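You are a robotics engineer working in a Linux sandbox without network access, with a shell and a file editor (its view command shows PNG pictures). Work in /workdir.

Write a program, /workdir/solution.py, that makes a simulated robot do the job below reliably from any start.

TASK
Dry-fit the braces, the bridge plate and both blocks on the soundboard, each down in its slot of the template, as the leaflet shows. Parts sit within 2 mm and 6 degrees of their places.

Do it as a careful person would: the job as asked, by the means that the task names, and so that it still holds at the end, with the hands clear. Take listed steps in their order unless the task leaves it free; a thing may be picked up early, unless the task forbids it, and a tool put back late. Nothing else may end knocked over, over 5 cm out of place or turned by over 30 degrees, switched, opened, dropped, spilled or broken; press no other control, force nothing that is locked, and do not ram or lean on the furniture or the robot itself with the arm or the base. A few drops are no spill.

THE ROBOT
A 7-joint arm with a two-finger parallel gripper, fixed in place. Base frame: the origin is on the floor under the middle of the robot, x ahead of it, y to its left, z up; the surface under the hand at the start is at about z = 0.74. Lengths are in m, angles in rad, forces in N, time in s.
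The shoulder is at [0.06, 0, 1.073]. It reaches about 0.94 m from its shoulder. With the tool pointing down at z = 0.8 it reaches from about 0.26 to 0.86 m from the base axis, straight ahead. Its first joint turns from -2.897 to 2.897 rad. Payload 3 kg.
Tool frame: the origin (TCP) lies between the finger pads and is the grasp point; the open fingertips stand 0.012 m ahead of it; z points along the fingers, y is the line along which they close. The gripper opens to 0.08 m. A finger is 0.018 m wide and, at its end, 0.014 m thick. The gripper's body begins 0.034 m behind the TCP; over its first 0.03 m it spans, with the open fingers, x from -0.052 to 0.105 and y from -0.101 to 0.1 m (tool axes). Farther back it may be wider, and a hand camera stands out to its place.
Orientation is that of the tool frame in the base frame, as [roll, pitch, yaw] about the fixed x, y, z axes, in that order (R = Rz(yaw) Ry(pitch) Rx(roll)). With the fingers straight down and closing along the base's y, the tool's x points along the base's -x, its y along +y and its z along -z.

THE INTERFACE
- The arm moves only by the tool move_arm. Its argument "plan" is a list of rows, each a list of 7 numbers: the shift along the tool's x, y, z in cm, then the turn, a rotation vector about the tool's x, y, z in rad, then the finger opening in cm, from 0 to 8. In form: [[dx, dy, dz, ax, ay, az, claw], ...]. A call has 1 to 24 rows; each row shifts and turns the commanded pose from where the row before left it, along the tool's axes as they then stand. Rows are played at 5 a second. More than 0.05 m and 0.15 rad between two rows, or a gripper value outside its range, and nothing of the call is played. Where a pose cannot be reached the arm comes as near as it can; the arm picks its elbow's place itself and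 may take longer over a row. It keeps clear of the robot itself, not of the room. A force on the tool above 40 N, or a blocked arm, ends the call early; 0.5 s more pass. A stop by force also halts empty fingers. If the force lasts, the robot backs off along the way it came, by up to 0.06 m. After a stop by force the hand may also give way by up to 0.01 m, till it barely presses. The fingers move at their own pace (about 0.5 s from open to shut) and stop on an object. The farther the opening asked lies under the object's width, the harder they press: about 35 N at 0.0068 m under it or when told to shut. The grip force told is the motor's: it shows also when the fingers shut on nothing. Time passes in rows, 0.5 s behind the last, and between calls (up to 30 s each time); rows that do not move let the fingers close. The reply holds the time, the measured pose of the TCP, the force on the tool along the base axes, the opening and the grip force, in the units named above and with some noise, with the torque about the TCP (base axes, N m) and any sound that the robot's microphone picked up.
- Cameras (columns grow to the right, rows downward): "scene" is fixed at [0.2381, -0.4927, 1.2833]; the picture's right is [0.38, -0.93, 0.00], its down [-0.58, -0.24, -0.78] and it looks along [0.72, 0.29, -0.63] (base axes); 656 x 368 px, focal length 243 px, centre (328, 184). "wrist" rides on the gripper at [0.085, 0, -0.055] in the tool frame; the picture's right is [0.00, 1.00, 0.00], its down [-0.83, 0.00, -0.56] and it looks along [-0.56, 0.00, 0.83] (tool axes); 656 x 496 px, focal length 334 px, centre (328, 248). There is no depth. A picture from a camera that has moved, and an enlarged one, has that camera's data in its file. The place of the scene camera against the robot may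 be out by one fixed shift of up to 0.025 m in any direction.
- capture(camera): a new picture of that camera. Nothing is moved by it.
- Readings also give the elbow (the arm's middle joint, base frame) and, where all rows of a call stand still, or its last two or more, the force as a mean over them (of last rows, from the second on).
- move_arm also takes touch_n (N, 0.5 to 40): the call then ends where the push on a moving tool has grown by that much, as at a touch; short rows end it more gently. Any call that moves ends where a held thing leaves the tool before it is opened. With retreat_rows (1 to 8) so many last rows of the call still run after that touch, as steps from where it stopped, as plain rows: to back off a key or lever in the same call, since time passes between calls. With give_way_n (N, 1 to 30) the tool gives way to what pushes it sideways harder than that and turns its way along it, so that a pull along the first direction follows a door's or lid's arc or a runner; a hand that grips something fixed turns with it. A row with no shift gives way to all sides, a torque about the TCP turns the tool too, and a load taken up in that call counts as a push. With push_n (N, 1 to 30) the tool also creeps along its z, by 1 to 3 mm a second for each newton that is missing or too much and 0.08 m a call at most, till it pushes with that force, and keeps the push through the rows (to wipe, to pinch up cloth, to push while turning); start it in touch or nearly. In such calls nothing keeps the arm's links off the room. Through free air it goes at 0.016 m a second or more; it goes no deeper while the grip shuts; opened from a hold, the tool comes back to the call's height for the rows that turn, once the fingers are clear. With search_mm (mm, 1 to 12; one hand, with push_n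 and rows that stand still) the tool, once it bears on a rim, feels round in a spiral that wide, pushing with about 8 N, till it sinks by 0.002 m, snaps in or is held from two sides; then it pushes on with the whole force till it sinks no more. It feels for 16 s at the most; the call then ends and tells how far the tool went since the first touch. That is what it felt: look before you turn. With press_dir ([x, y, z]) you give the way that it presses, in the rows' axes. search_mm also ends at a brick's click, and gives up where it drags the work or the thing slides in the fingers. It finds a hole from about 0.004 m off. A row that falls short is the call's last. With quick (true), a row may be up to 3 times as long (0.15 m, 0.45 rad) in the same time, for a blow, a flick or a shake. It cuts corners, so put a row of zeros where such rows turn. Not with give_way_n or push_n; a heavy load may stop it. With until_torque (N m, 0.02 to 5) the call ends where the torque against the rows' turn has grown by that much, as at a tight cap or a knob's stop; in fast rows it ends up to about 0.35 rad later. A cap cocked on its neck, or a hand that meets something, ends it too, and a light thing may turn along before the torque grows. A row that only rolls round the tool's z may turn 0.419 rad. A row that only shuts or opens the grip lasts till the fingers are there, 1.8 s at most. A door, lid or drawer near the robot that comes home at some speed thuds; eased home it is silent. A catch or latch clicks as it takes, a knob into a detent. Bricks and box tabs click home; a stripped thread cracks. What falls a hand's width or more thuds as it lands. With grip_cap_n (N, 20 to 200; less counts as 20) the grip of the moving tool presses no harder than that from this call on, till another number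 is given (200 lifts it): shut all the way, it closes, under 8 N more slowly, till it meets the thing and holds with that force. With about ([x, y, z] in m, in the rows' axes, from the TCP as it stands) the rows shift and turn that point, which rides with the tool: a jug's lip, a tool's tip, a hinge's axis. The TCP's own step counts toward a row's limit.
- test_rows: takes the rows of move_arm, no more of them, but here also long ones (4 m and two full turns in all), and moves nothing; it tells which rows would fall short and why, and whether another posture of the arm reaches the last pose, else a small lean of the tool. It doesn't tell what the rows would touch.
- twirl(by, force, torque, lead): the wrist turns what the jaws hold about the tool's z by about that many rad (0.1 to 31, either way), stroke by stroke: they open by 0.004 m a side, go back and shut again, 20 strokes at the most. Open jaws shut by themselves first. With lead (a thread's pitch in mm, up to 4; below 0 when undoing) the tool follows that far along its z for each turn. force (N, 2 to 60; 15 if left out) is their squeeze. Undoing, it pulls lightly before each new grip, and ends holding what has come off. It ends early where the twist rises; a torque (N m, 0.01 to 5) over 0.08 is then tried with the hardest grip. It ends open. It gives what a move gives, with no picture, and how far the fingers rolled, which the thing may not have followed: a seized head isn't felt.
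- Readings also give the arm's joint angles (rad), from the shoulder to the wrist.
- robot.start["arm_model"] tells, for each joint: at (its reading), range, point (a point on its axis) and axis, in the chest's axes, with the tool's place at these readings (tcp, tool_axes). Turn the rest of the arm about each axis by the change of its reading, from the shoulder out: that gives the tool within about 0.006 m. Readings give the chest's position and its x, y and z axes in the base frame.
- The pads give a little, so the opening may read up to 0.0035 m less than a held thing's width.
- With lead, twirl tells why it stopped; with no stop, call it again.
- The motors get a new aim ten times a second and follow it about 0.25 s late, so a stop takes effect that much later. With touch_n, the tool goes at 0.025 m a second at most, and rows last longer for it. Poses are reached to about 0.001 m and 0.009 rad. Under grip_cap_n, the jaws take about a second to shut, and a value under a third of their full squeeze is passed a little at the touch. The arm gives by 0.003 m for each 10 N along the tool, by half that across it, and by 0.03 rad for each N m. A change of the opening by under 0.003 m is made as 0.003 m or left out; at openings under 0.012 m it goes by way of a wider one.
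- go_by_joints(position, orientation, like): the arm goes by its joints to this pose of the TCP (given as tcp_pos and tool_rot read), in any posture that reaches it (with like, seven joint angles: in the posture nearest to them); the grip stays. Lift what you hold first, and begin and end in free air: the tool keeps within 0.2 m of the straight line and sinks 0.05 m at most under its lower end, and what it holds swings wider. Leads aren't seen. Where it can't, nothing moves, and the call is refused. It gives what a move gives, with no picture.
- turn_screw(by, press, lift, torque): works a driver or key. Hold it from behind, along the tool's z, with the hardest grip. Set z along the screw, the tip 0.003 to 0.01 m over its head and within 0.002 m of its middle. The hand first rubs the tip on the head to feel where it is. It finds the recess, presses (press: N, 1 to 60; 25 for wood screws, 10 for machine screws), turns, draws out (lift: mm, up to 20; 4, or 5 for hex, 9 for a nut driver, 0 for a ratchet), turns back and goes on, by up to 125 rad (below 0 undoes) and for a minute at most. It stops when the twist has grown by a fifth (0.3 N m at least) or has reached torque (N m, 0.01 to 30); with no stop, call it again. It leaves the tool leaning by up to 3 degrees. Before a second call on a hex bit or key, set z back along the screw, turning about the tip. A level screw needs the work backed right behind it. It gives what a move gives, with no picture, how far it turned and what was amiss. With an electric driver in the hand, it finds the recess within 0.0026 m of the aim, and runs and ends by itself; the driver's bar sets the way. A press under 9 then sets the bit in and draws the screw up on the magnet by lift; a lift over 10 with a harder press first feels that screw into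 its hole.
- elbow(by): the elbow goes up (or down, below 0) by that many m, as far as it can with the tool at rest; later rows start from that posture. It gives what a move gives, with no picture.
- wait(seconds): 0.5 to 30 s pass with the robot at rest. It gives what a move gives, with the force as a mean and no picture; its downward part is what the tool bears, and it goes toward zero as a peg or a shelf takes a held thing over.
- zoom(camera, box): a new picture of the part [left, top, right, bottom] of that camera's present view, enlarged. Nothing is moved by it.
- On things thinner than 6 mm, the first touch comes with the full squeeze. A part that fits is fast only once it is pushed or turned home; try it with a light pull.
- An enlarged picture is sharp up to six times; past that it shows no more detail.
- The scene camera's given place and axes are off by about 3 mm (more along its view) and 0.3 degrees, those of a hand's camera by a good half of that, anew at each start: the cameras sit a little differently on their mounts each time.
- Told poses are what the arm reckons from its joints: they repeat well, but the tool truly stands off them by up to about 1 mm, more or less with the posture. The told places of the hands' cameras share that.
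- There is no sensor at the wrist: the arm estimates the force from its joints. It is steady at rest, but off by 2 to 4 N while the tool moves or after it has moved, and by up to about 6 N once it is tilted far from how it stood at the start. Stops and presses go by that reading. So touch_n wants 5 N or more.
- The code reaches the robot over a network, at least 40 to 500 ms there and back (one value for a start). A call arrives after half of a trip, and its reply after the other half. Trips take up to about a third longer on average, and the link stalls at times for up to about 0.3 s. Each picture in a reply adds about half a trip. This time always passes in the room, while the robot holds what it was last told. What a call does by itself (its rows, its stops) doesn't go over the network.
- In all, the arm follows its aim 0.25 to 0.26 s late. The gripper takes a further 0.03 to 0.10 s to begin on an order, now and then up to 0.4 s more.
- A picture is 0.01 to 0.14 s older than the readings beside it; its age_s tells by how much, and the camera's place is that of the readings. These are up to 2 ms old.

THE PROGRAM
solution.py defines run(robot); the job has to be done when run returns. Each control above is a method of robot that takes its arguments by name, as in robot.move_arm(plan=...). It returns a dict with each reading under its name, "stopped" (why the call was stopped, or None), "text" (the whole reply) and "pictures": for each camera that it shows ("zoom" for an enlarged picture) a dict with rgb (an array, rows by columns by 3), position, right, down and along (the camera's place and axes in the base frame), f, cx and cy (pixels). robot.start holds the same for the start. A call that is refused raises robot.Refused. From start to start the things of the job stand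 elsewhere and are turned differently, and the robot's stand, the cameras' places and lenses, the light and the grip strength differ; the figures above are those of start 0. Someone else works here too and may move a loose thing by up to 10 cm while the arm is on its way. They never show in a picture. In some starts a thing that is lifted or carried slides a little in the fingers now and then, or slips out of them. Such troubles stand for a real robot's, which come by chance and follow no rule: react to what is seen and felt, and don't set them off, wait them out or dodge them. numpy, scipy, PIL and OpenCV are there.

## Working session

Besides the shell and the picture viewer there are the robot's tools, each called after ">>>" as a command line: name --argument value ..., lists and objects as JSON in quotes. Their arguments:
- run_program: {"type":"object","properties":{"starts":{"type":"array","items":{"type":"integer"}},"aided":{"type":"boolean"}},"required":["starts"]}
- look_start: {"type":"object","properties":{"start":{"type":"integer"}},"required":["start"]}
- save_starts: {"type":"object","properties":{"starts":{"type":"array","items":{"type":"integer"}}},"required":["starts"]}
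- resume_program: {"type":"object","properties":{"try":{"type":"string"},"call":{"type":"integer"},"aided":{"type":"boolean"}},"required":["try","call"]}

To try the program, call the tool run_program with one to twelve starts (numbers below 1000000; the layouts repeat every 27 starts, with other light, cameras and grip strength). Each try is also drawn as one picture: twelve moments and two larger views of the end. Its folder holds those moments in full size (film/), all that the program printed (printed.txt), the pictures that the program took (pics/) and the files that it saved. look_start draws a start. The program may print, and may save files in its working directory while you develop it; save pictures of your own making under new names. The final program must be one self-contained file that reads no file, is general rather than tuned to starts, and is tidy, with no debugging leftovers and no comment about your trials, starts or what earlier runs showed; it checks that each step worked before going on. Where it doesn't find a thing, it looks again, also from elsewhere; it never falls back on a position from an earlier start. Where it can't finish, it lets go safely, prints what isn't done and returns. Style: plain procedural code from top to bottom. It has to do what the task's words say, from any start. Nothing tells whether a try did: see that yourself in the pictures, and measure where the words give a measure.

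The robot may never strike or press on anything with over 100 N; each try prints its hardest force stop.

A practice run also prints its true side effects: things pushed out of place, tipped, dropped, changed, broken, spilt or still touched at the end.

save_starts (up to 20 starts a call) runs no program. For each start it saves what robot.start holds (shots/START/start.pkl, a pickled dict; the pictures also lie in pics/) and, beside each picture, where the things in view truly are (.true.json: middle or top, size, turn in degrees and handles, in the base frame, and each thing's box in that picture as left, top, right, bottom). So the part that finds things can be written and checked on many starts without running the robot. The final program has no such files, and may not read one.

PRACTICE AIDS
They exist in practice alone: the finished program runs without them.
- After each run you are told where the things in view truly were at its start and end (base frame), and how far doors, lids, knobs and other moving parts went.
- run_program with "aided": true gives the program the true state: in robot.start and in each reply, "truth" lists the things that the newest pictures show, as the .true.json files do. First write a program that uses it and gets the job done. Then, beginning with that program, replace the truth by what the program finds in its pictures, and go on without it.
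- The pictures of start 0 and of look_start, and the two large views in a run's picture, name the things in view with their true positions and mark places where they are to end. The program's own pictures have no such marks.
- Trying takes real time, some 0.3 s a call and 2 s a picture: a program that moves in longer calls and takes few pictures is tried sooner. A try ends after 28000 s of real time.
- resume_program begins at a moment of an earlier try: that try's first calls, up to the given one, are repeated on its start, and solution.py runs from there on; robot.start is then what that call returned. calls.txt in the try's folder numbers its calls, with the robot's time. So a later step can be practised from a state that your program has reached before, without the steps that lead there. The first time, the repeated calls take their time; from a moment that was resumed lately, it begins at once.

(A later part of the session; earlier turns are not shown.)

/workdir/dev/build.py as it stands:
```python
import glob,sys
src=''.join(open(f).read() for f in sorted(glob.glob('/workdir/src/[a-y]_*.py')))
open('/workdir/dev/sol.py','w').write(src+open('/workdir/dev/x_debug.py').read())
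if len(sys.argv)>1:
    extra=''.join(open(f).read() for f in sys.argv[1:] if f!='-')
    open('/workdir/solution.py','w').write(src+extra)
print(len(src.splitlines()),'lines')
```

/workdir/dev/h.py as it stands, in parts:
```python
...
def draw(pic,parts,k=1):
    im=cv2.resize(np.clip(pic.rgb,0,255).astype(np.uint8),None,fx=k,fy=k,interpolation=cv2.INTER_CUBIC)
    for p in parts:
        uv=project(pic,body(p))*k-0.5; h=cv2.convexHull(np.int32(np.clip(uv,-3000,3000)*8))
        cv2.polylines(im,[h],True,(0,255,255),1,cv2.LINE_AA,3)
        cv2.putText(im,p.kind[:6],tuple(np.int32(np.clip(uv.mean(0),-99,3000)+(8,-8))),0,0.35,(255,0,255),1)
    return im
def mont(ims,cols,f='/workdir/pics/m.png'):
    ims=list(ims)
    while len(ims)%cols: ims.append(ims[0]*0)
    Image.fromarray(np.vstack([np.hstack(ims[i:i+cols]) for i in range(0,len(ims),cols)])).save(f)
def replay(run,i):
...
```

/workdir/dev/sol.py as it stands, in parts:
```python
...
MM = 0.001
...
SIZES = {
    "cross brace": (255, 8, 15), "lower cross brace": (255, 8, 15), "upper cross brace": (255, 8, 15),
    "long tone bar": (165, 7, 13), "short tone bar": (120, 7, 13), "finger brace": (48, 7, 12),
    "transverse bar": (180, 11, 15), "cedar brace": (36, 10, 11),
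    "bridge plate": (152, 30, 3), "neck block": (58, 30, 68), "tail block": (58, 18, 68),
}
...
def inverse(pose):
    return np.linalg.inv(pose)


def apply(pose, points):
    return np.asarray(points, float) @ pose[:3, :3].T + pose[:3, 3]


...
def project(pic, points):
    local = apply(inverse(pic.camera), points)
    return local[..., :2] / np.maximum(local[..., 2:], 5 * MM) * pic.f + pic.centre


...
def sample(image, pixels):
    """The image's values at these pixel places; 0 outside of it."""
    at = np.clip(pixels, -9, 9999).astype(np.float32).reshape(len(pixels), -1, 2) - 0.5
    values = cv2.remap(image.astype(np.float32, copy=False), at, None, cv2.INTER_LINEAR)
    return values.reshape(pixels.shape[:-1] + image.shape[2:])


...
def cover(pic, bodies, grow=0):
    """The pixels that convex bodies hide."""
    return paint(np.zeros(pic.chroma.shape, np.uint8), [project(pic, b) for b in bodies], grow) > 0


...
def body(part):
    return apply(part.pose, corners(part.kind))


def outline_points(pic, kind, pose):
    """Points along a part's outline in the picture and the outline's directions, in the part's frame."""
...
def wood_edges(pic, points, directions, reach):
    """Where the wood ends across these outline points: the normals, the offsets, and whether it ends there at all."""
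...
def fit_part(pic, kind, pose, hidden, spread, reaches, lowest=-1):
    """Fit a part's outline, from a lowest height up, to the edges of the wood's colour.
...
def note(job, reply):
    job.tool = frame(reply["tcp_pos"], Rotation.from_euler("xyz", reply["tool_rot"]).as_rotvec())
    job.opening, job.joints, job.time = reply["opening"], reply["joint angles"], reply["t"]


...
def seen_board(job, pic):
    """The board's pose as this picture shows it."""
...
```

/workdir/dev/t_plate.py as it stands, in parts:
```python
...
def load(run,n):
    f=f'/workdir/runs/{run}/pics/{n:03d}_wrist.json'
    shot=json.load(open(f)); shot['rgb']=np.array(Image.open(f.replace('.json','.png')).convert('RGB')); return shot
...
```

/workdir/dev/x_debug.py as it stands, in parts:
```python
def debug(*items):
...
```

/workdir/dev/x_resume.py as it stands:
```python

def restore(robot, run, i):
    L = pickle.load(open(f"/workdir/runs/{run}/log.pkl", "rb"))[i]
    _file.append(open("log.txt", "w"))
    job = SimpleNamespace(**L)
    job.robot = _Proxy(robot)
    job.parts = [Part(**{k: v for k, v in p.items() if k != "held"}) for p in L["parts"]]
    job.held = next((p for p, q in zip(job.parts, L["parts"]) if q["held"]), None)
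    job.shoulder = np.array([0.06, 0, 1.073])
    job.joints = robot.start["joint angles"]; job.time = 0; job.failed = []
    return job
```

```bash
cd /workdir; grep -B6 -A3 'passed its limit at >' runs/027_start1/log.txt | cut -c1-210; echo; grep -B14 'z-1/1 t45' runs/027_start9/log.txt | cut -c1-210;  python3 dev/sm.py 900 027_start4 027_start13 027_start20
```

```text
    #249 t=737.8 move 18 {'touch_n': 8} -> [ 675.3 -108.   777.5] op=10.2 g=27 F=[-2.  0.  6.] q=[-0.7  0.8  0.5  1.9 -0.6  0.7 -3. ] e=[ 29 -13 124]  
    #250 t=738.9 move 1  -> [ 675.3 -108.   778.5] op=10.2 g=27 F=[0. 0. 1.] q=[-0.7  0.8  0.5  1.9 -0.6  0.7 -3. ] e=[ 29 -13 124]  
down [-0.2 0.0 0.7 | -0.1 0.2 -0.1]
    #251 t=756.5 move 3 {'push_n': 12, 'search_mm': 3} -> [ 675.1 -108.1  777.1] op=10.2 g=27 F=[-4. -2. 10.] q=[-0.7  0.8  0.5  1.9 -0.6  0.7 -2.9] e=[ 29 -13 124]  
feel [-0.3 -0.1 -0.7]
    #252 t=758.6 move 1  -> [ 675.3 -107.7  777.1] op=17.3 g=0 F=[1. 0. 1.] q=[-0.7  0.8  0.5  1.9 -0.6  0.6 -2.9] e=[ 29 -13 124] STOP stopped in row 1: the force on the tool passed its limit at 40 N (the read
STOP<1: the force on the tool passed its limit at >
    #253 t=760.5 move 5  -> [ 675.3 -107.3  821.6] op=17.3 g=0 F=[0. 1. 1.] q=[-0.7  0.7  0.6  1.9 -0.5  0.7 -3. ] e=[ 28 -13 127]  
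    #254 t=764.7 move 16  -> [ 666.3 -151.1  884.6] op=79.9 g=0 F=[ 1.  1. -0.] q=[-0.6  0.5  0.4  1.9 -0.1  0.8 -1.8] e=[ 25 -10 131]  
  pic 45

  pic 58
held [-0.3 -1.6 0.0 | 0.0 0.0 0.1] 0.40 1.00 [1 0]
board [0.0 -0.0 0.3 | 0.0 -0.0 -0.0] 54
    #234 t=656.0 move 3  -> [557.1 -21.6 794.4] op=5.8 g=45 F=[ 0. -1.  2.] q=[ 0.1  0.4 -0.1  2.4  0.1  0.4 -0.9] e=[ 25   0 133]  
    #235 t=660.7 move 18 {'touch_n': 8} -> [557.5 -21.6 777.8] op=5.8 g=45 F=[ 0. -2.  3.] q=[ 0.1  0.4 -0.1  2.4  0.1  0.3 -0.9] e=[ 27   0 132] STOP stopped in row 18: the force on the tool changed by as much
    #236 t=661.7 move 1  -> [557.4 -21.3 778.4] op=5.8 g=45 F=[ 4. -1.  1.] q=[ 0.1  0.4 -0.1  2.4  0.1  0.3 -0.9] e=[ 27   0 132]  
down [0.3 -0.5 -0.2 | -0.2 -0.3 0.2]
    #237 t=679.1 move 3 {'push_n': 12, 'search_mm': 3} -> [558.3 -20.6 777.7] op=5.8 g=45 F=[ -0. -16.   9.] q=[ 0.1  0.4 -0.1  2.4  0.1  0.3 -0.9] e=[ 27   0 132]  
feel [ 1.3  0.6 -0.9]
    #238 t=680.9 move 1  -> [558.1 -15.8 776.2] op=13.1 g=1 F=[-0. -7.  6.] q=[ 0.1  0.5 -0.1  2.4  0.1  0.3 -0.9] e=[ 27   0 132]  
    #239 t=682.7 move 5  -> [557.5 -15.  819.9] op=12.8 g=0 F=[ 1. -0.  1.] q=[ 0.1  0.3 -0.1  2.4  0.1  0.4 -0.9] e=[ 24   0 134]  
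    #240 t=686.7 move 15  -> [541.9  -7.1 853.2] op=79.7 g=0 F=[ 1. -1.  2.] q=[ 0.4  0.2 -0.4  2.5  0.   0.4  0.8] e=[ 20   2 136]  
  pic 59
board [0.0 0.1 -0.3 | 0.1 -0.0 0.0] 287
seated finger T(fing [0 3] z-1/1 t45) [0.3 4.5 -0.0 | -0.0 0.0 0.0] 4.47 0.54 0.57
== 027_start4
  0 ('bridge plate', 0, 77, 0) plan tail[0|0 180.0 0] 0.00 False p5 plan bridge[-36.4|0 156.0 0] 32.62 False p6 plan bridge[0|0 180.0 0] 0.47 True p7 STOP<18: the held thing left the tool; the command> TROUBLE 0.00 p8 p9 found bridge plate [0.5 77.0 3.0 | 0 0 0] True p10 p11 found bridge plate [0.4 77.0 3.0 | 0 0 0.1] True p12 p13 found bridge plate [1.0 77.0 3.0 | 0 0 0.2] True p14 p15 found bridge plate [1.1 77.1 3.0 | 0 0 0.1] True p16 p17 found bridge plate [0.6 76.8 3.0 | 0 0 0.1] True STOP<1: the force on the tool passed its limit at > p18 p19 found bridge plate [0.8 76.8 3.0 | 0 0 0.1] True p20 p21 found bridge plate [0.5 76.8 3.0 | 0 0 0] True p22 p23 found bridge plate [1.2 76.9 3.0 | 0 0 0.3] True p24 p25 p26 p27 p28 p29 p30 p31 p32 p33 p34 p35 found bridge plate [0.7 77.2 3.0 | 0 0 0] True p36 p37 found bridge plate [0.6 77.0 3.0 | 0 0 -0.2] True p38 p39 found bridge plate [0.8 77.
  2 ('upper cross brace', 30.05, 30.05, -135) plan upper[64.0|-180.0 0 0] 1.80 True p155 p156 held [0.4 0.3 0 | 0 0 0.3] 0.65 1.00 [0 1] down [-0.4 -0.3 -0.4 | 0.1 -0.1 0.1] feel [ 0.6  0.5 -0.4] STOP<1: the force on the tool passed its limit at > p157 seated upper  T(uppe [0 1] z0/0 t0) [-0.1 -0.1 0.1 | 0 0 -0.1] 0.34 0.56 1.00 
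  8 ('finger brace', -51.27, 5.3, 45) plan finger[0|0 180.0 0] 0.10 True p173 p174 held [-3.8 -0.4 0 | 0 0 0.1] 0.44 1.00 [1 0] TROUBLE 5.90 p175 p176 found finger brace [-88.8 -320.1 -21.0 | 0 0 -0.1] False plan finger[0|0 180.0 0] 0.26 True p177 p178 held [-0.4 0.2 0 | 0 0 0] 0.38 1.00 [1 0] down [0.6 0.3 0 | 0 -0.4 0.1] feel [ 1.1  1.2 -0.2] p179 seated finger T(fing [1 0] z0/0 t0) [0.4 0 0 | 0 0 0.7] 0.53 0.55 1.00 
  14 ('cedar brace', 57, -153, 0) plan cedar[-13.2|0 172.0 0] 7.71 True p195 p196 held [3.0 0.2 0 | 0 0 0] 0.24 1.00 [1 1] TROUBLE 8.80 CRASH Traceback (most recent call last):   File "solution.py", line 1342, in run     _run(_Proxy(robot))     ~~~~^^^^^^^^^^^^^^^   File "solution.py", line 1271, in run     if not fill(job, slot):            ~~~~^^^^^^^^^^^   File "solution.py", line 1259, in fill     recover(job, family(part.kind), part.pose[:3, 3])     ~~~~~~~^^^^^^^^^^^^^^^^^^^^^^^^^^^^^^^^^^^^^^^^^^   File "solution.py", line 1172, in recover     part = find_stray(job, kind, spot) if job.time < TIME_LIMIT else None            ~~~~~~~~~~^^^^^^^^^^^^^^^^^   File "solution.py", line 1154, in find_stray   p= survey_view(job, view) if view else look_at(job, spot, 0.28, np.arctan2(spot[1], spot[0]), 0)                                               ~~~~~~~^^^^^^^^^^^^^^^^^^^^^^^^^^^^^^^^^^^^^^^^^
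  ok 0.55 0.76 0.60 0.64 0.65 0.54 0.52 0.78 0.73 0.68 0.73
== 027_start13
  0 ('bridge plate', 0, 77, 0) plan tail[-22.3|0 164.0 0] 3.17 False p5 plan bridge[-46.9|0 156.0 0] 36.39 False p6 TROUBLE 0.00 p7 p8 p9 p10 p11 found bridge plate [178.3 -426.4 -19.7 | 4.9 1.0 21.4] True p12 p13 found bridge plate [178.2 -426.4 -19.7 | 4.9 1.0 21.3] True p14 p15 found bridge plate [173.8 -421.5 -2.6 | 5.5 5.3 18.5] True p16 p17 found bridge plate [173.8 -421.4 -2.7 | 5.5 5.3 18.5] True p18 p19 found bridge plate [178.1 -426.6 -19.6 | 4.9 0.7 21.4] True p20 p21 found bridge plate [178.2 -426.4 -19.7 | 4.9 0.9 21.4] True p22 p23 found bridge plate [173.8 -421.4 -2.7 | 5.4 5.3 18.5] True p24 p25 found bridge plate [173.8 -421.4 -2.7 | 5.5 5.3 18.5] True p26 p27 p28 p29 p30 p31 p32 p33 p34 p35 p36 p37 p38 p39 found bridge plate [178.2 -426.6 -18.2 | 6.5 -0.1 22.2] True p40 p41 found bridge plate [178.2 -426.6 -18.2 | 6.5 -0.1 22.2] True p42 p43 found bridge plate [178.2 -426.5 
  17 ('tail block', 0, 207, 0) plan tail[0|0 180.0 0] 0.00 True p276 p277 found tail block [-269.8 440.3 -21.0 | 0 0 0.6] False plan tail[0|0 180.0 0] 0.00 True p278 p279 held [0.8 -0.3 0 | 0 0 0.2] 0.79 1.00 [1 1] down [-0.6 -0.7 1.2 | -0.1 0.1 -0.1] feel [-0.1  1.6 -1.2] p280 seated tail b T(tail [0 0] z0/0 t0) [-0.3 -0.8 -0.2 | 0 0 0.8] 1.34 0.76 1.00 
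  end bad: [('cedar ', 'neck [-55  18] z0/57 t0'), ('tail b', 'shor [-24 -53] z0/-55 t0')] 00 cpu 368 s
  ok 0.67 0.71 0.69 0.78 0.59 0.65 0.56 0.74 0.44 0.59 0.42 0.46 0.48 0.40 0.43 0.50
== 027_start20
  0 ('bridge plate', 0, 77, 0) plan tail[1.7|-179.6 0 12.6] 0.93 False p5 plan bridge[-44.5|0 150.0 0] 35.98 False p6 plan bridge[0|0 180.0 0] -0.05 True p7 p8 held [-0.6 0 0 | 0 0 -0.1] 0.85 1.00 [1 1] down [-0.4 0.1 3.8 | 0 0.1 -0.2] p9 seated bridge T(lowe [-63 212] z-21/-9 t0) [0.3 0.2 0 | 0 0 -0.1] 0.43 0.34 1.00 
  16 ('neck block', 0, -172, 0) plan neck[-1.7|0 172.0 0] 0.99 True p57 p58 held [1.1 -0.9 0 | 0 0 0.2] 0.83 0.88 [1 1] down [1.0 0.2 -0.9 | -0.2 -0.3 -0.2] feel [ 4.6 -2.1  0.4] p59 seated neck b T(neck [0 1] z0/0 t0) [-0.9 -2.4 -0.1 | 0 0 0.1] 2.66 0.55 0.79 p60 p61 found neck block [0.1 -173.3 3.3 | -0.7 -0.3 -0.2] True p62 p63 found neck block [-60.7 -360.0 -21.0 | 0 0 -179.4] False plan neck[0|-180.0 0 0] 0.00 True p64 p65 held [-0.1 0 0 | 0 0 0.6] 0.66 1.00 [1 1] down [-0.6 0 -0.7 | -0.1 0.2 -0.1] feel [-0.7  1.2 -0.2] p66 seated neck b T(neck [ 0 -1] z0/0 t0) [-0.4 2.4 -0.1 | 0 0 -0.2] 2.53 0.54 0.77 p67 p68 found neck block [0.4 -173.2 3.4 | -0.9 -0.3 -0.5] True p69 p70 found neck block [-62.0 -359.2 -21.0 | 0 0 179.9] False plan neck[-1.7|179.6 0 12.6] 0.93 True p71 p72 held [-0.5 0.2 0 | 0 0 -0.4] 0.65 0.98 [1 1] down [-0.4 -0.2 -1.4 | 0.1 0.4 -0.2] feel [-2.3  0.9 -0.5] p73 seated n
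  17 ('tail block', 0, 207, 0) plan tail[0|-180.0 0 0] 0.52 True p102 p103 found tail block [-270.4 440.6 -21.0 | 0 0 89.9] False plan tail[1.7|0 -172.0 0] 1.45 True p104 p105 held [1.1 0.2 0 | 0 0 -0.3] 0.67 1.00 [1 1] down [0.3 0 0 | -0.4 -0.2 -0.1] feel [ 1.  -0.3 -0.4] p106 seated tail b T(shor [-24 -53] z0/-55 t0) [0.2 -1.1 -0.2 | 0 0 0.1] 1.18 0.76 1.00 
  end bad: [('bridge', 'long [ 5 50] z0/10 t0'), ('tail b', 'shor [-24 -53] z0/-55 t0')] 00 cpu 148 s
  ok 0.80 0.51 0.60 0.72 0.41 0.94 0.82 0.76 0.61 0.55 0.51 0.85 0.69 0.57 0.63
```

```bash
cd /workdir; grep -A9 -m1 '  pic 6$' runs/027_start13/log.txt | cut -c1-200; echo; grep -B5 -m1 '  pic 276$' runs/027_start13/log.txt | cut -c1-200; echo; grep -A9 -m1 '  pic 7$' runs/027_start4/log.txt | cut -c1-200; cd dev; cat > a.py <<'E'
from h import *
ims=[]
for r,i in (('027_start13',6),('027_start13',11),('027_start20',59),('027_start20',66),('027_start4',9),('027_start0',22)):
    job,pic=replay(r,i); ims.append(draw(pic,job.parts))
mont(ims,2)
E
python3 a.py
```

```text
  pic 6
    #34 t=102.8 move 4 {'touch_n': 8} -> [ 756.5 -486.7  780.2] op=49.6 g=0 F=[ 2.  0. -0.] q=[-0.5  1.3 -0.3  0.9  0.6  0.7 -0.7] e=[ 33 -17 108]  
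    #35 t=105.6 move 10 {'touch_n': 8} -> [ 756.6 -486.3  761.3] op=49.6 g=0 F=[ 2.  0. -0.] q=[-0.5  1.4 -0.2  0.8  0.6  0.6 -0.7] e=[ 33 -17 106]  
    #36 t=107.0 move 1  -> [ 756.8 -486.5  761. ] op=0.0 g=30 F=[1. 2. 1.] q=[-0.5  1.4 -0.2  0.8  0.6  0.6 -0.7] e=[ 33 -17 106]  
TROUBLE 0.00
    #37 t=108.1 move 1  -> [ 756.8 -486.4  760.9] op=35.9 g=0 F=[1. 1. 0.] q=[-0.5  1.4 -0.2  0.8  0.6  0.6 -0.7] e=[ 33 -17 106]  
    #38 t=109.9 move 5  -> [ 756.7 -487.6  805.9] op=35.9 g=0 F=[1. 0. 0.] q=[-0.5  1.2 -0.3  0.9  0.6  0.7 -0.7] e=[ 33 -17 110]  
  pic 7
  pic 8
    #41 t=116.7 move 19  -> [663.9 -65.1 980.8] op=79.9 g=0 F=[ 2. -1.  2.] q=[ 0.2  0.6 -0.4  1.5  0.1  1.5 -0.2] e=[ 29   1 130]  

seated neck b T(neck [ 2 -1] z0/0 t0) [0.3 -0.3 -0.2 | -0.0 0.0 -0.1] 0.50 0.58 1.00
slot ('tail block', 0, 207, 0)
plan tail block [-0.0 0.0 52.0 | 0.0 180.0 0.0] 0.00 True
    #667 t=1732.9 move 24  -> [387.6 351.6 869.2] op=25.5 g=0 F=[2. 0. 1.] q=[ 0.   0.2  0.8  2.5 -0.3  0.5 -2.1] e=[ 19   5 136]  
    #668 t=1739.0 move 22  -> [394.9 354.4 929.7] op=79.5 g=0 F=[-1. -0.  0.] q=[ 0.2  0.3  0.7  2.1 -0.1  1.2  0.2] e=[ 20   7 135]  
  pic 276

  pic 7
    #43 t=108.4 move 4 {'touch_n': 8} -> [ 396.3 -485.1  771.6] op=38.0 g=0 F=[1. 1. 1.] q=[-0.9  0.6 -0.1  2.   0.1  0.5 -2.6] e=[ 21 -20 128]  
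    #44 t=111.0 move 10 {'touch_n': 8} -> [ 396.3 -485.1  752.5] op=38.0 g=0 F=[ 0. -0.  0.] q=[-0.9  0.7 -0.   2.   0.1  0.4 -2.6] e=[ 21 -20 126]  
    #45 t=112.0 move 1  -> [ 396.5 -485.3  752.5] op=28.8 g=32 F=[ 0. -0.  3.] q=[-0.9  0.7 -0.   2.   0.1  0.4 -2.6] e=[ 21 -20 126]  
    #46 t=113.4 move 4  -> [ 396.3 -485.   776.8] op=28.8 g=32 F=[-0.  1.  0.] q=[-0.9  0.6 -0.1  2.   0.1  0.5 -2.6] e=[ 21 -19 128]  
    #47 t=117.7 move 18  -> [664.2  -7.2 791.3] op=0.0 g=25 F=[-1. -1. -0.] q=[ 0.3  0.6 -0.3  2.   0.3  0.6 -0.2] e=[ 30   4 128] STOP stopped in row 18: the held thing left the tool; the commanded p
STOP<18: the held thing left the tool; the command>
TROUBLE 0.00
    #48 t=118.7 move 1  -> [664.2  -7.2 791.3] op=35.9 g=0 F=[-1. -1. -1.] q=[ 0.3  0.6 -0.3  2.   0.3  0.6 -0.2] e=[ 30   4 128]  
    #49 t=120.3 move 5  -> [663.6  -7.1 835.9] op=35.9 g=0 F=[-1. -1.  1.] q=[ 0.3  0.5 -0.3  2.   0.3  0.6 -0.2] e=[ 28   4 130]  
```

View /workdir/pics/m.png

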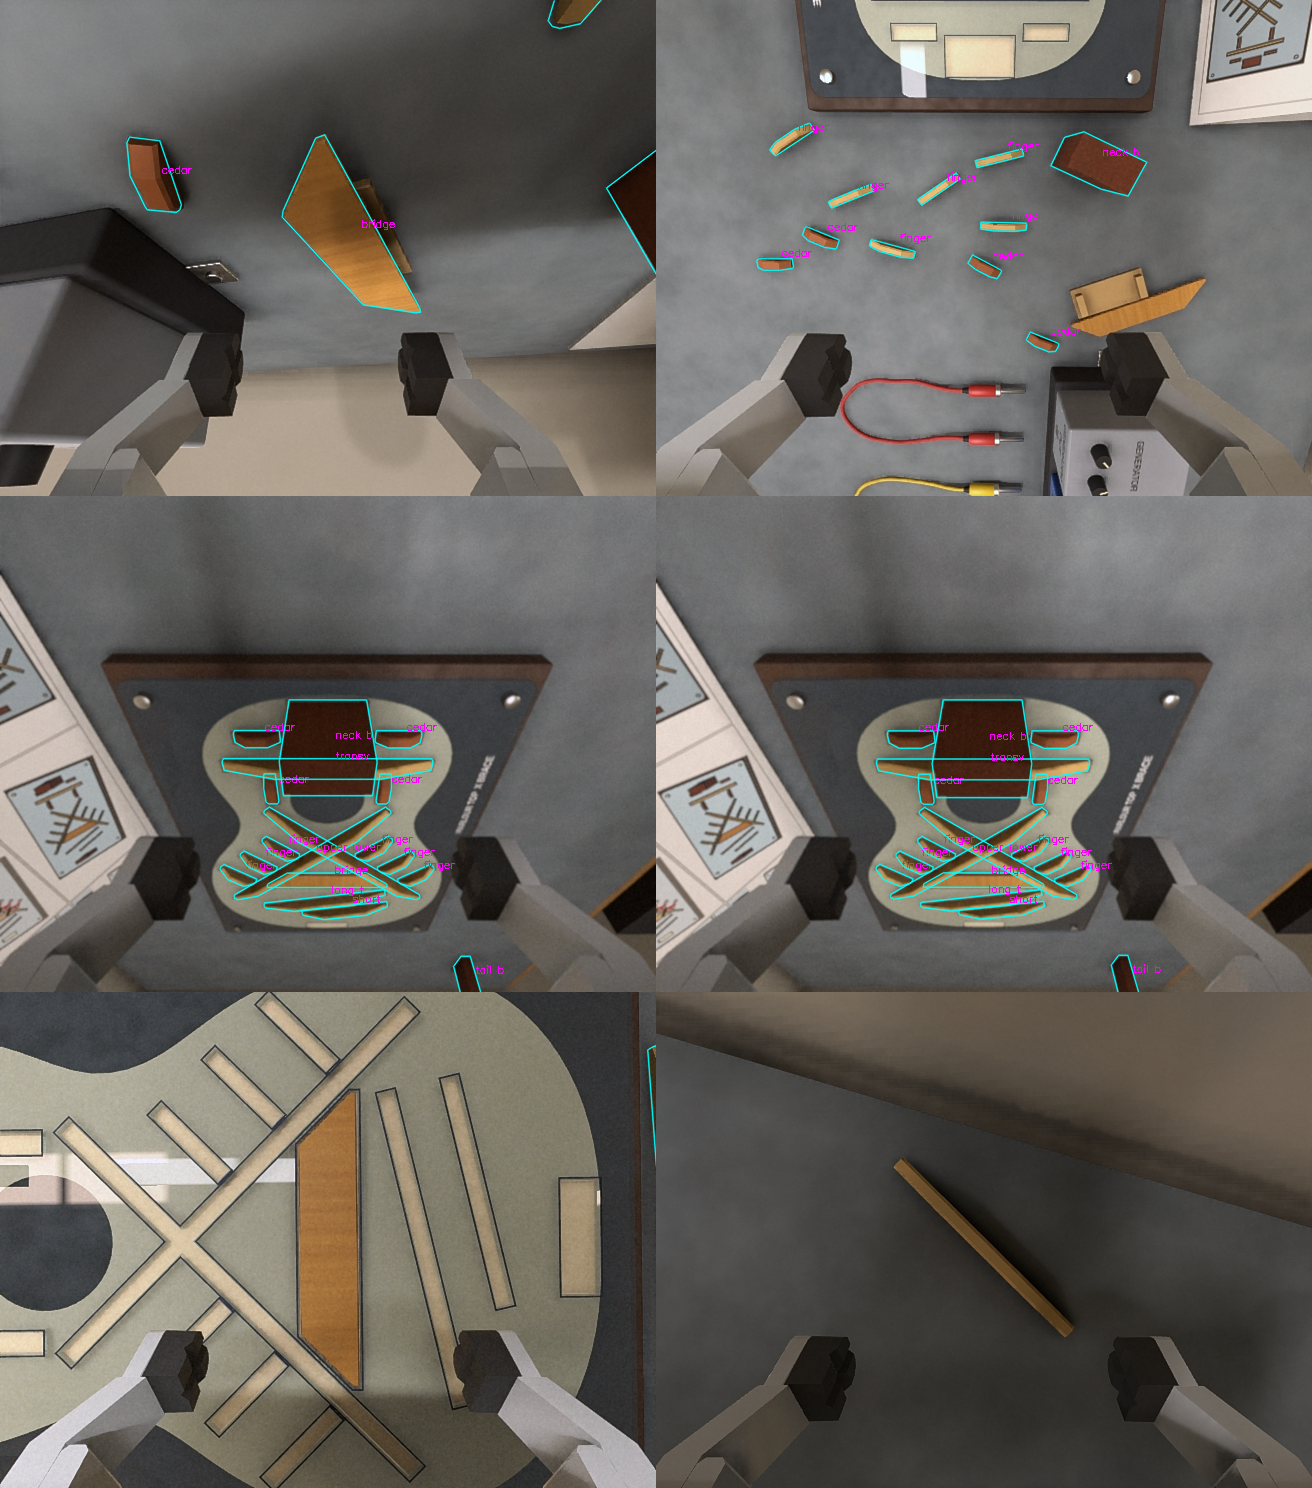

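```bash
cd /workdir/dev; cat > a.py <<'E'
from h import *
ims=[]
for r,i,kind in (('027_start20',59,'neck block'),('027_start1',60,'neck block'),('027_start13',280,'tail block')):
    job,pic=replay(r,i)
    part=[p for p in job.parts if p.kind==kind][0]
    goal = seen_board(job, pic) @ inverse(job.board) @ part.pose
    hidden = cover(pic, [body(p) for p in job.parts if p is not part], 1)
    pts,dirs=outline_points(pic,kind,goal)
    W=apply(goal,pts); n,o,f=wood_edges(pic,W,dirs@goal[:3,:3].T,3*MM)
    k=4; im=cv2.resize(np.clip(pic.rgb*1.5,0,255).astype(np.uint8),None,fx=k,fy=k,interpolation=cv2.INTER_CUBIC)
    px=project(pic,W); hid=sample(hidden,px)>0
    for p,nn,oo,ff,hh in zip(px,n,o,f,hid):
        cv2.circle(im,tuple(np.int32(p*k)),1,(0,255,255),-1)
        if ff and not hh: cv2.circle(im,tuple(np.int32((p+nn*oo)*k)),2,(255,255,0),-1)
    c=np.int32(px.mean(0)*k); ims.append(im[c[1]-260:c[1]+260,c[0]-220:c[0]+220])
mont(ims,3)
E
python3 a.py >/dev/null; cd ..; python3 - <<'E'
import glob,re,numpy as np
rows=[]
for f in sorted(glob.glob('runs/027_*/log.txt')):
    L=open(f).read().splitlines(); slot=''
    for i,l in enumerate(L):
        if l.startswith('slot'): slot=l[7:12]
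        if l.startswith('down') and 'search' in L[i+1]:
            z=float(l.split()[3]); fe=next(x for x in L[i+1:] if x.startswith('feel')); v=[float(x) for x in re.findall(r'-?\d+\.\d*',fe)]
            rows.append((z,v[2],np.hypot(v[0],v[1]),'STOP' in L[i+1],slot,L[i+1].split('STOP')[-1][18:50] if 'STOP' in L[i+1] else ''))
rows.sort()
print(' '.join(f"{z:.1f}>{e:.1f}{'' if s else '*'}{k[0]}" for z,e,d,s,k,w in rows))
from collections import Counter; print(Counter(r[5] for r in rows))
E
```

```text
-1.4>-1.5*n -1.4>-0.5*n -1.1>-1.5*l -1.1>-1.2*n -1.0>-1.1f -0.9>0.4n -0.8>-1.2*u -0.8>-1.0l -0.8>-0.8s -0.8>-0.7*n -0.7>-1.0t -0.7>-0.2*n -0.6>-0.9*t -0.6>-0.7c -0.6>-0.5*n -0.5>-0.7f -0.5>-0.5l -0.4>-1.0c -0.4>-0.8*c -0.4>-0.7l -0.4>-0.4*u -0.3>-1.1f -0.3>-1.0c -0.3>-0.9c -0.3>-0.6f -0.3>-0.5s -0.2>-0.9*f -0.1>-1.0*t -0.1>-1.0*n -0.1>-0.8l -0.1>-0.7l -0.1>-0.5f -0.1>-0.3l -0.1>-0.2*f 0.0>-0.8f -0.0>-0.5*t 0.0>-0.5c -0.0>-0.4*t 0.0>-0.4*t 0.0>-0.2f -0.0>0.1l 0.0>0.6*n 0.1>-1.2*s 0.1>-1.0*s 0.2>-0.0f 0.3>-0.5f 0.3>-0.2f 0.4>-1.1*l 0.5>-0.3f 0.6>-1.8f 0.6>-1.4f 0.6>-0.4u 0.6>-0.2*f 0.7>-1.5f 0.7>-1.2f 0.7>-0.7*t 0.7>0.2f 0.8>-0.8c 0.8>-0.2c 0.9>-0.9f 0.9>0.2c 1.0>-0.8s 1.0>-0.8c 1.2>-1.4*c 1.2>-1.2*t 1.3>-1.2c 1.3>-0.7f 1.4>-1.0f 1.4>-0.7t 1.4>-0.3l 1.5>-1.1f 1.6>-0.5u 1.6>-0.5f 1.7>-1.8t 1.7>-0.2*f 1.7>0.1*f 1.8>-1.2c 1.8>-0.5f 1.9>-0.9f 1.9>-0.5c 2.0>-1.1c 2.0>-0.9c 2.0>-0.9l 2.0>-0.9c 2.1>-0.8f 2.1>-0.5*l 2.2>-0.8f 2.3>-1.7c 2.3>-0.6f 2.5>-0.4c 2.5>-0.2f 2.5>-0.0f 2.6>-0.4c 2.6>-0.2f 2.7>-1.3c 2.7>-1.1c 2.7>-0.6n 2.7>-0.0f 2.8>-0.8t 2.9>-1.2f 3.0>-0.4f 3.2>0.1n 6.5>4.4u 10.9>4.4u
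Counter({' it sank and bears again, or is ': 75, '': 29})
```

View /workdir/pics/m.png

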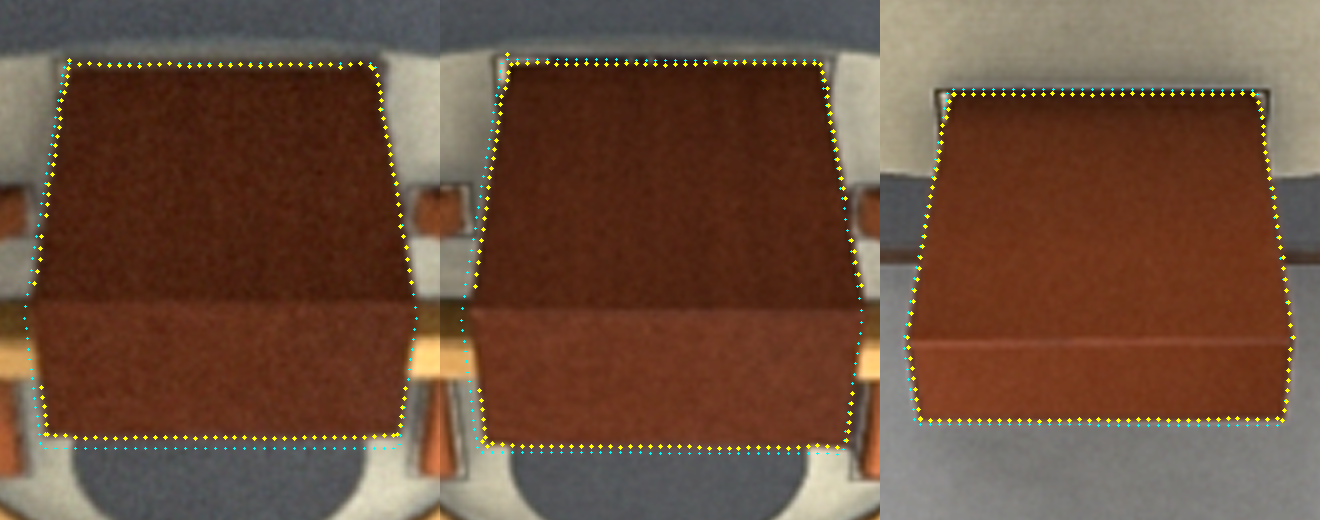

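```bash
cd /workdir; python3 - <<'E'
import json,glob
S={}
for f in glob.glob('/workdir/shots/*/pics/*.true.json'):
    for t in json.load(open(f))['things']: S.setdefault(t['name'],set()).add(tuple(t['size']))
for k,v in S.items(): print(k,v)
import pickle
L=pickle.load(open('runs/027_start9/log.pkl','rb')); print(L[58]['call'])
L=pickle.load(open('runs/027_start13/log.pkl','rb')); print(L[5]['call'],L[6]['call'])
E
grep -A12 "slot ('neck" runs/027_start1/log.txt | grep -o 'op=[0-9.]*' | tr '\n' ' '; grep -A22 "slot ('tail" runs/027_start1/log.txt | grep -o 'op=[0-9.]*' | tr '\n' ' '
cat > dev/x_exp.py <<'E'

def run(robot):
    job = restore(robot, "027_start9", 58)
    note(job, robot.start)
    for n in (4, 4):
        r = job.robot.move_arm(plan=[[0]*7]*5, give_way_n=n); debug(r["text"][:0])
    r = job.robot.move_arm(plan=[[0,0,0,0,0,0,1.3]])
    r = job.robot.move_arm(plan=[[0,0,-1,0,0,0,1.3]]*4)
    r = job.robot.capture(camera="wrist"); debug([t for t in r["truth"] if t["name"]=="finger brace" and t["centre"][0]<0.57])
E
python3 dev/build.py dev/x_debug.py dev/x_resume.py dev/x_exp.py
```

```text
lower cross brace {(0.255, 0.008, 0.015)}
upper cross brace {(0.255, 0.008, 0.015)}
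transverse bar {(0.18, 0.011, 0.015)}
long tone bar {(0.165, 0.007, 0.013)}
short tone bar {(0.12, 0.007, 0.013)}
finger brace {(0.048, 0.007, 0.012)}
cedar brace {(0.036, 0.01, 0.011)}
neck block {(0.03, 0.058, 0.068)}
tail block {(0.018, 0.058, 0.068)}
bridge plate {(0.03, 0.152, 0.003)}
233
19 33
op=37.7 op=37.7 op=37.7 op=29.9 op=29.9 op=29.6 op=29.6 op=26.2 op=26.2 op=26.2 op=17.7 op=17.7 op=17.7 op=17.7 op=17.7 op=23.5 op=23.5 op=26.5 op=26.5 op=26.5 op=17.7 op=17.7 op=17.7 1278 lines
```

>>> resume_program --try "027_start9" --call 237 --aided true

```text
start 9: the program ran to its end; ended at 687 s after 5 calls; force stops 0; side effects: none; picture: runs/028_start9/film.png
truly, at the start (base frame, m): lower cross brace middle [0.577, 0.233, 0.748], turned -3.0 degrees; upper cross brace middle [0.689, 0.181, 0.747], turned 0.0 degrees; transverse bar middle [0.713, 0.267, 0.747], turned 1.0 degrees; long tone bar middle [0.788, 0.342, 0.746], turned -2.0 degrees; finger brace middle [0.443, -0.239, 0.746], turned 36.0 degrees; finger brace middle [0.619, -0.343, 0.746], turned -28.0 degrees; finger brace middle [0.58, -0.4, 0.746], turned 3.0 degrees; finger brace middle [0.7, -0.379, 0.746], turned 23.0 degrees; finger brace middle [0.521, -0.447, 0.746], turned 3.0 degrees; finger brace middle [0.624, -0.431, 0.746], turned -5.0 degrees; cedar brace middle [0.443, -0.387, 0.745], turned -22.0 degrees; cedar brace middle [0.628, -0.461, 0.745], turned 12.0 degrees; cedar brace middle [0.498, -0.486, 0.745], turned -3.0 degrees; cedar brace middle [0.704, -0.552, 0.745], turned 33.0 degrees; neck block middle [0.777, -0.344, 0.774], turned -106.0 degrees; tail block middle [0.78, -0.408, 0.774], turned -88.0 degrees
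truly, at the end (base frame, m): lower cross brace middle [0.634, -0.055, 0.768], turned -45.0 degrees; upper cross brace middle [0.689, 0.181, 0.747], turned 0.0 degrees; transverse bar middle [0.713, 0.267, 0.747], turned 1.0 degrees; long tone bar middle [0.67, 0.041, 0.767], turned 13.0 degrees; short tone bar middle [0.641, 0.069, 0.767], turned 13.0 degrees; finger brace middle [0.557, -0.023, 0.767], turned 45.0 degrees; finger brace middle [0.586, -0.051, 0.767], turned 45.0 degrees; finger brace middle [0.717, -0.08, 0.767], turned -45.0 degrees; finger brace middle [0.614, -0.08, 0.767], turned 45.0 degrees; finger brace middle [0.773, -0.023, 0.767], turned -45.0 degrees; finger brace middle [0.745, -0.051, 0.767], turned 135.0 degrees; cedar brace middle [0.443, -0.387, 0.745], turned -22.0 degrees; cedar brace middle [0.628, -0.461, 0.745], turned 12.0 degrees; neck block middle [0.777, -0.344, 0.774], turned -106.0 degrees; tail block middle [0.78, -0.408, 0.774], turned -88.0 degrees; bridge plate middle [0.665, -0.008, 0.762], turned -90.0 degrees
```

```bash
cd /workdir; cat $(ls -d runs/* | tail -1)/log.txt | cut -c1-260
```

```text
    #1 t=680.9 move 5 {'give_way_n': 4} -> [558.1 -20.5 777.8] op=5.8 g=46 F=[ -0. -16.   9.] q=[ 0.1  0.4 -0.1  2.4  0.1  0.3 -0.9] e=[ 27   0 132]  

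    #2 t=682.8 move 5 {'give_way_n': 4} -> [558.1 -20.5 777.8] op=5.8 g=45 F=[ -0. -16.   9.] q=[ 0.1  0.4 -0.1  2.4  0.1  0.3 -0.9] e=[ 27   0 132]  

    #3 t=684.5 move 1  -> [558.1 -20.7 777.9] op=12.8 g=0 F=[ 1. -0.  2.] q=[ 0.1  0.4 -0.1  2.4  0.1  0.3 -0.9] e=[ 27   0 132]  
    #4 t=686.1 move 4  -> [557.9 -13.7 814.1] op=12.8 g=0 F=[-1.  1.  2.] q=[ 0.1  0.3 -0.1  2.4  0.1  0.4 -0.9] e=[ 24   0 134]  
[{'name': 'finger brace', 'centre': [0.557, -0.023, 0.767], 'size': [0.048, 0.007, 0.012], 'yaw': 45.0, 'tilt': 0, 'foot_top_z': [0.761, 0.773]}]
```

```bash
cd /workdir; cat > dev/x_exp.py <<'E'

def run(robot):
    job = restore(robot, "027_start9", 58)
    note(job, robot.start)
    r = job.robot.move_arm(plan=[[0,0,0.1,0,0,0,0]]*6, touch_n=2)
    r = job.robot.move_arm(plan=[[0,0,0,0,0,0,1.3]])
    r = job.robot.move_arm(plan=[[0,0,-1,0,0,0,1.3]]*4)
    r = job.robot.capture(camera="wrist"); debug([t for t in r["truth"] if t["name"]=="finger brace" and t["centre"][0]<0.57])
E
python3 dev/build.py dev/x_debug.py dev/x_resume.py dev/x_exp.py; cd dev;  cat > a.py <<'E'
from h import *
ims=[]
for r,i in (('027_start1',58),('027_start1',59),('027_start1',5),('027_start1',67)):
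    job,pic=replay(r,i)
    part=[p for p in job.parts if p.kind=='neck block'][0]
    if part is job.held: part.pose=job.tool@job.grip
    pic.rgb=pic.rgb*1.7
    im=draw(pic,[part],2); c=np.int32(project(pic,body(part)).mean(0)*2)
    im=np.pad(im,((300,300),(300,300),(0,0))); ims.append(im[c[1]+50:c[1]+550,c[0]+100:c[0]+500])
mont(ims,4)
E
python3 a.py
```

```text
1278 lines
```

>>> resume_program --try "027_start9" --call 237 --aided true

```text
start 9: the program ran to its end; ended at 684 s after 4 calls; force stops 0; side effects: none; picture: runs/029_start9/film.png
truly, at the start (base frame, m): lower cross brace middle [0.577, 0.233, 0.748], turned -3.0 degrees; upper cross brace middle [0.689, 0.181, 0.747], turned 0.0 degrees; transverse bar middle [0.713, 0.267, 0.747], turned 1.0 degrees; long tone bar middle [0.788, 0.342, 0.746], turned -2.0 degrees; finger brace middle [0.443, -0.239, 0.746], turned 36.0 degrees; finger brace middle [0.619, -0.343, 0.746], turned -28.0 degrees; finger brace middle [0.58, -0.4, 0.746], turned 3.0 degrees; finger brace middle [0.7, -0.379, 0.746], turned 23.0 degrees; finger brace middle [0.521, -0.447, 0.746], turned 3.0 degrees; finger brace middle [0.624, -0.431, 0.746], turned -5.0 degrees; cedar brace middle [0.443, -0.387, 0.745], turned -22.0 degrees; cedar brace middle [0.628, -0.461, 0.745], turned 12.0 degrees; cedar brace middle [0.498, -0.486, 0.745], turned -3.0 degrees; cedar brace middle [0.704, -0.552, 0.745], turned 33.0 degrees; neck block middle [0.777, -0.344, 0.774], turned -106.0 degrees; tail block middle [0.78, -0.408, 0.774], turned -88.0 degrees
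truly, at the end (base frame, m): lower cross brace middle [0.634, -0.055, 0.768], turned -45.0 degrees; upper cross brace middle [0.689, 0.181, 0.747], turned 0.0 degrees; transverse bar middle [0.713, 0.267, 0.747], turned 1.0 degrees; long tone bar middle [0.67, 0.041, 0.767], turned 13.0 degrees; short tone bar middle [0.641, 0.069, 0.767], turned 13.0 degrees; finger brace middle [0.557, -0.023, 0.767], turned 45.0 degrees; finger brace middle [0.586, -0.051, 0.767], turned 45.0 degrees; finger brace middle [0.717, -0.08, 0.767], turned -45.0 degrees; finger brace middle [0.614, -0.08, 0.767], turned 45.0 degrees; finger brace middle [0.773, -0.023, 0.767], turned -45.0 degrees; finger brace middle [0.745, -0.051, 0.767], turned 135.0 degrees; cedar brace middle [0.443, -0.387, 0.745], turned -22.0 degrees; cedar brace middle [0.628, -0.461, 0.745], turned 12.0 degrees; neck block middle [0.777, -0.344, 0.774], turned -106.0 degrees; tail block middle [0.78, -0.408, 0.774], turned -88.0 degrees; bridge plate middle [0.665, -0.008, 0.762], turned -90.0 degrees
```

```bash
cd /workdir; cat $(ls -d runs/* | tail -1)/log.txt | cut -c1-260
```

```text
    #1 t=680.5 move 6 {'touch_n': 2} -> [558.2 -20.7 777.9] op=5.8 g=45 F=[ 0. -0. -0.] q=[ 0.1  0.4 -0.1  2.4  0.1  0.3 -0.9] e=[ 27   0 132] STOP stopped in row 3: the force on the tool changed by as much as was asked; th 
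    #2 t=681.7 move 1  -> [558.1 -20.6 777.9] op=12.8 g=0 F=[ 0.  1. -1.] q=[ 0.1  0.4 -0.1  2.4  0.1  0.3 -0.9] e=[ 27   0 132]  
    #3 t=683.3 move 4  -> [558.3 -20.3 817.7] op=12.8 g=0 F=[-0. -2.  1.] q=[ 0.1  0.3 -0.1  2.4  0.1  0.4 -0.9] e=[ 24   0 134]  
[{'name': 'finger brace', 'centre': [0.557, -0.023, 0.767], 'size': [0.048, 0.007, 0.012], 'yaw': 45.0, 'tilt': 0, 'foot_top_z': [0.761, 0.773]}]
```

View /workdir/pics/m.png

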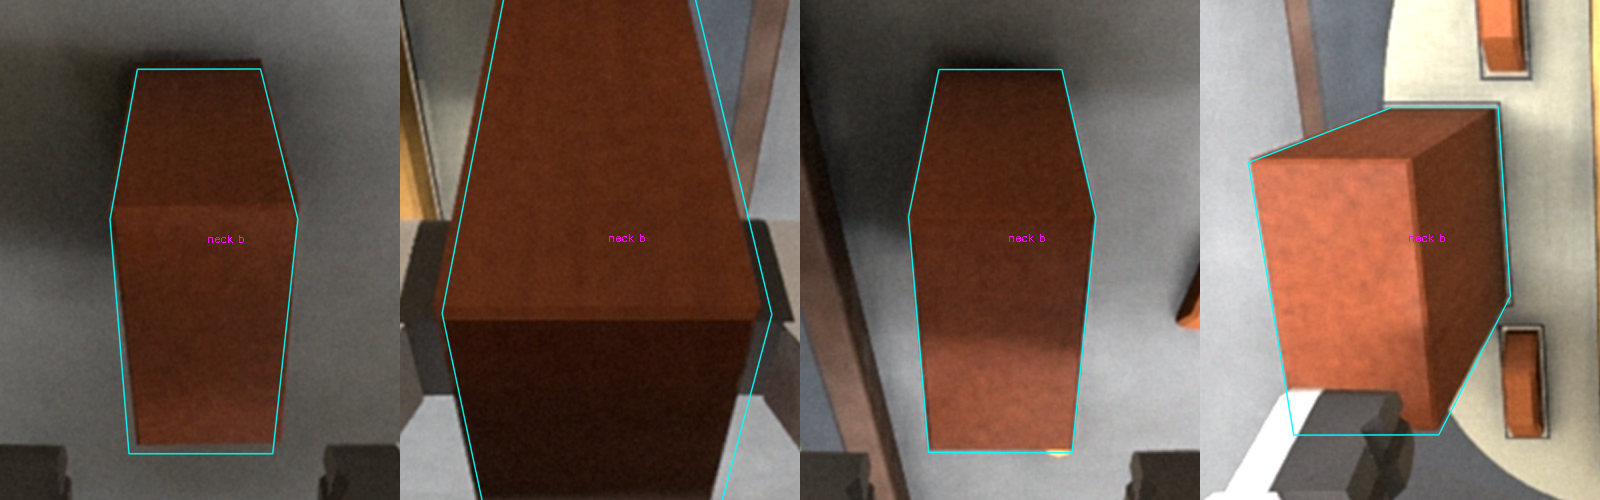

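```bash
cd /workdir/dev;  cat > a.py <<'E'
from h import *
import sol
sol.debug=lambda *a:None
cases=[]
for r in ('027_start0','027_start1','027_start9','027_start13','027_start20'):
    L=pickle.load(open(f'/workdir/runs/{r}/log.pkl','rb'))
    for i in range(len(L)-9,len(L)):
        job,pic=replay(r,i)
        for p in job.parts:
            if 'block' in p.kind and p is not job.held and (p.slot or np.linalg.norm(apply(inverse(job.board),p.pose[:3,3])[0])<0.003):
                cases.append((job,pic,p))
print(len(cases))
base=sol.corners
for kind in ('neck block','tail block'):
  for c,dl,dw,dh in [(0,0,0,0),(1,0,0,0),(1.5,0,0,0),(2,0,0,0),(3,0,0,0),(0,-1,-1,0),(0,-2,-2,0),(0,0,0,-2),(1.5,-1,-1,0)]:
    def cn(k):
        if k!=kind: return base(k)
        l,w,h=np.array(SIZES[k])+(dl,dw,dh)
        return np.array([(a*(l/2-e),b*(w/2-e),z) for a in(-1,1) for b in (-1,1) for e,z in ((0,0),(0,h-c-1e-3),(c,h))])*MM
    sol.corners=cn; R=[];O=[]
    for job,pic,p in cases:
        if p.kind!=kind: continue
        goal=seen_board(job,pic)@inverse(job.board)@p.pose
        hidden=cover(pic,[body(q) for q in job.parts if q is not p],1)
        pose,share,agree=fit_part(pic,kind,goal,hidden,[3*MM,3*MM,1e-5,1e-4,1e-4,.05],[4*MM,2*MM,MM],2.5*MM)
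        if share<0.5: continue
        pts,dirs=outline_points(pic,kind,pose); W=apply(pose,pts)
        n,o,f=wood_edges(pic,W,dirs@pose[:3,:3].T,2*MM); ok=f&(pts[:,2]>0.003)&(sample(pic.free&~hidden,project(pic,W))>.99)
        R.append(np.mean(np.minimum(abs(o[ok]),2))); O.append(np.linalg.norm(pose[:2,3]-goal[:2,3])*1000)
    print(kind,c,dl,dw,dh,len(R),'res %.2f'%np.mean(R),'off mean %.2f max %.2f'%(np.mean(O),np.max(O)))
E
python3 a.py
```

```text
60
neck block 0 0 0 0 12 res 0.44 off mean 1.01 max 2.04
neck block 1 0 0 0 12 res 0.30 off mean 0.59 max 1.27
neck block 1.5 0 0 0 11 res 0.26 off mean 0.73 max 1.61
neck block 2 0 0 0 12 res 0.23 off mean 1.00 max 2.06
neck block 3 0 0 0 12 res 0.24 off mean 1.80 max 3.00
neck block 0 -1 -1 0 13 res 0.28 off mean 0.81 max 1.34
neck block 0 -2 -2 0 15 res 0.70 off mean 1.15 max 2.39
neck block 0 0 0 -2 12 res 0.23 off mean 1.10 max 2.29
neck block 1.5 -1 -1 0 13 res 0.43 off mean 1.03 max 1.95
tail block 0 0 0 0 15 res 0.43 off mean 1.11 max 1.44
tail block 1 0 0 0 15 res 0.23 off mean 0.36 max 0.99
tail block 1.5 0 0 0 15 res 0.20 off mean 0.48 max 1.32
tail block 2 0 0 0 15 res 0.23 off mean 0.88 max 1.71
tail block 3 0 0 0 15 res 0.35 off mean 1.81 max 2.53
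tail block 0 -1 -1 0 15 res 0.37 off mean 0.78 max 1.05
tail block 0 -2 -2 0 15 res 0.89 off mean 0.43 max 1.19
tail block 0 0 0 -2 15 res 0.23 off mean 0.94 max 1.71
tail block 1.5 -1 -1 0 15 res 0.62 off mean 0.92 max 1.79
```

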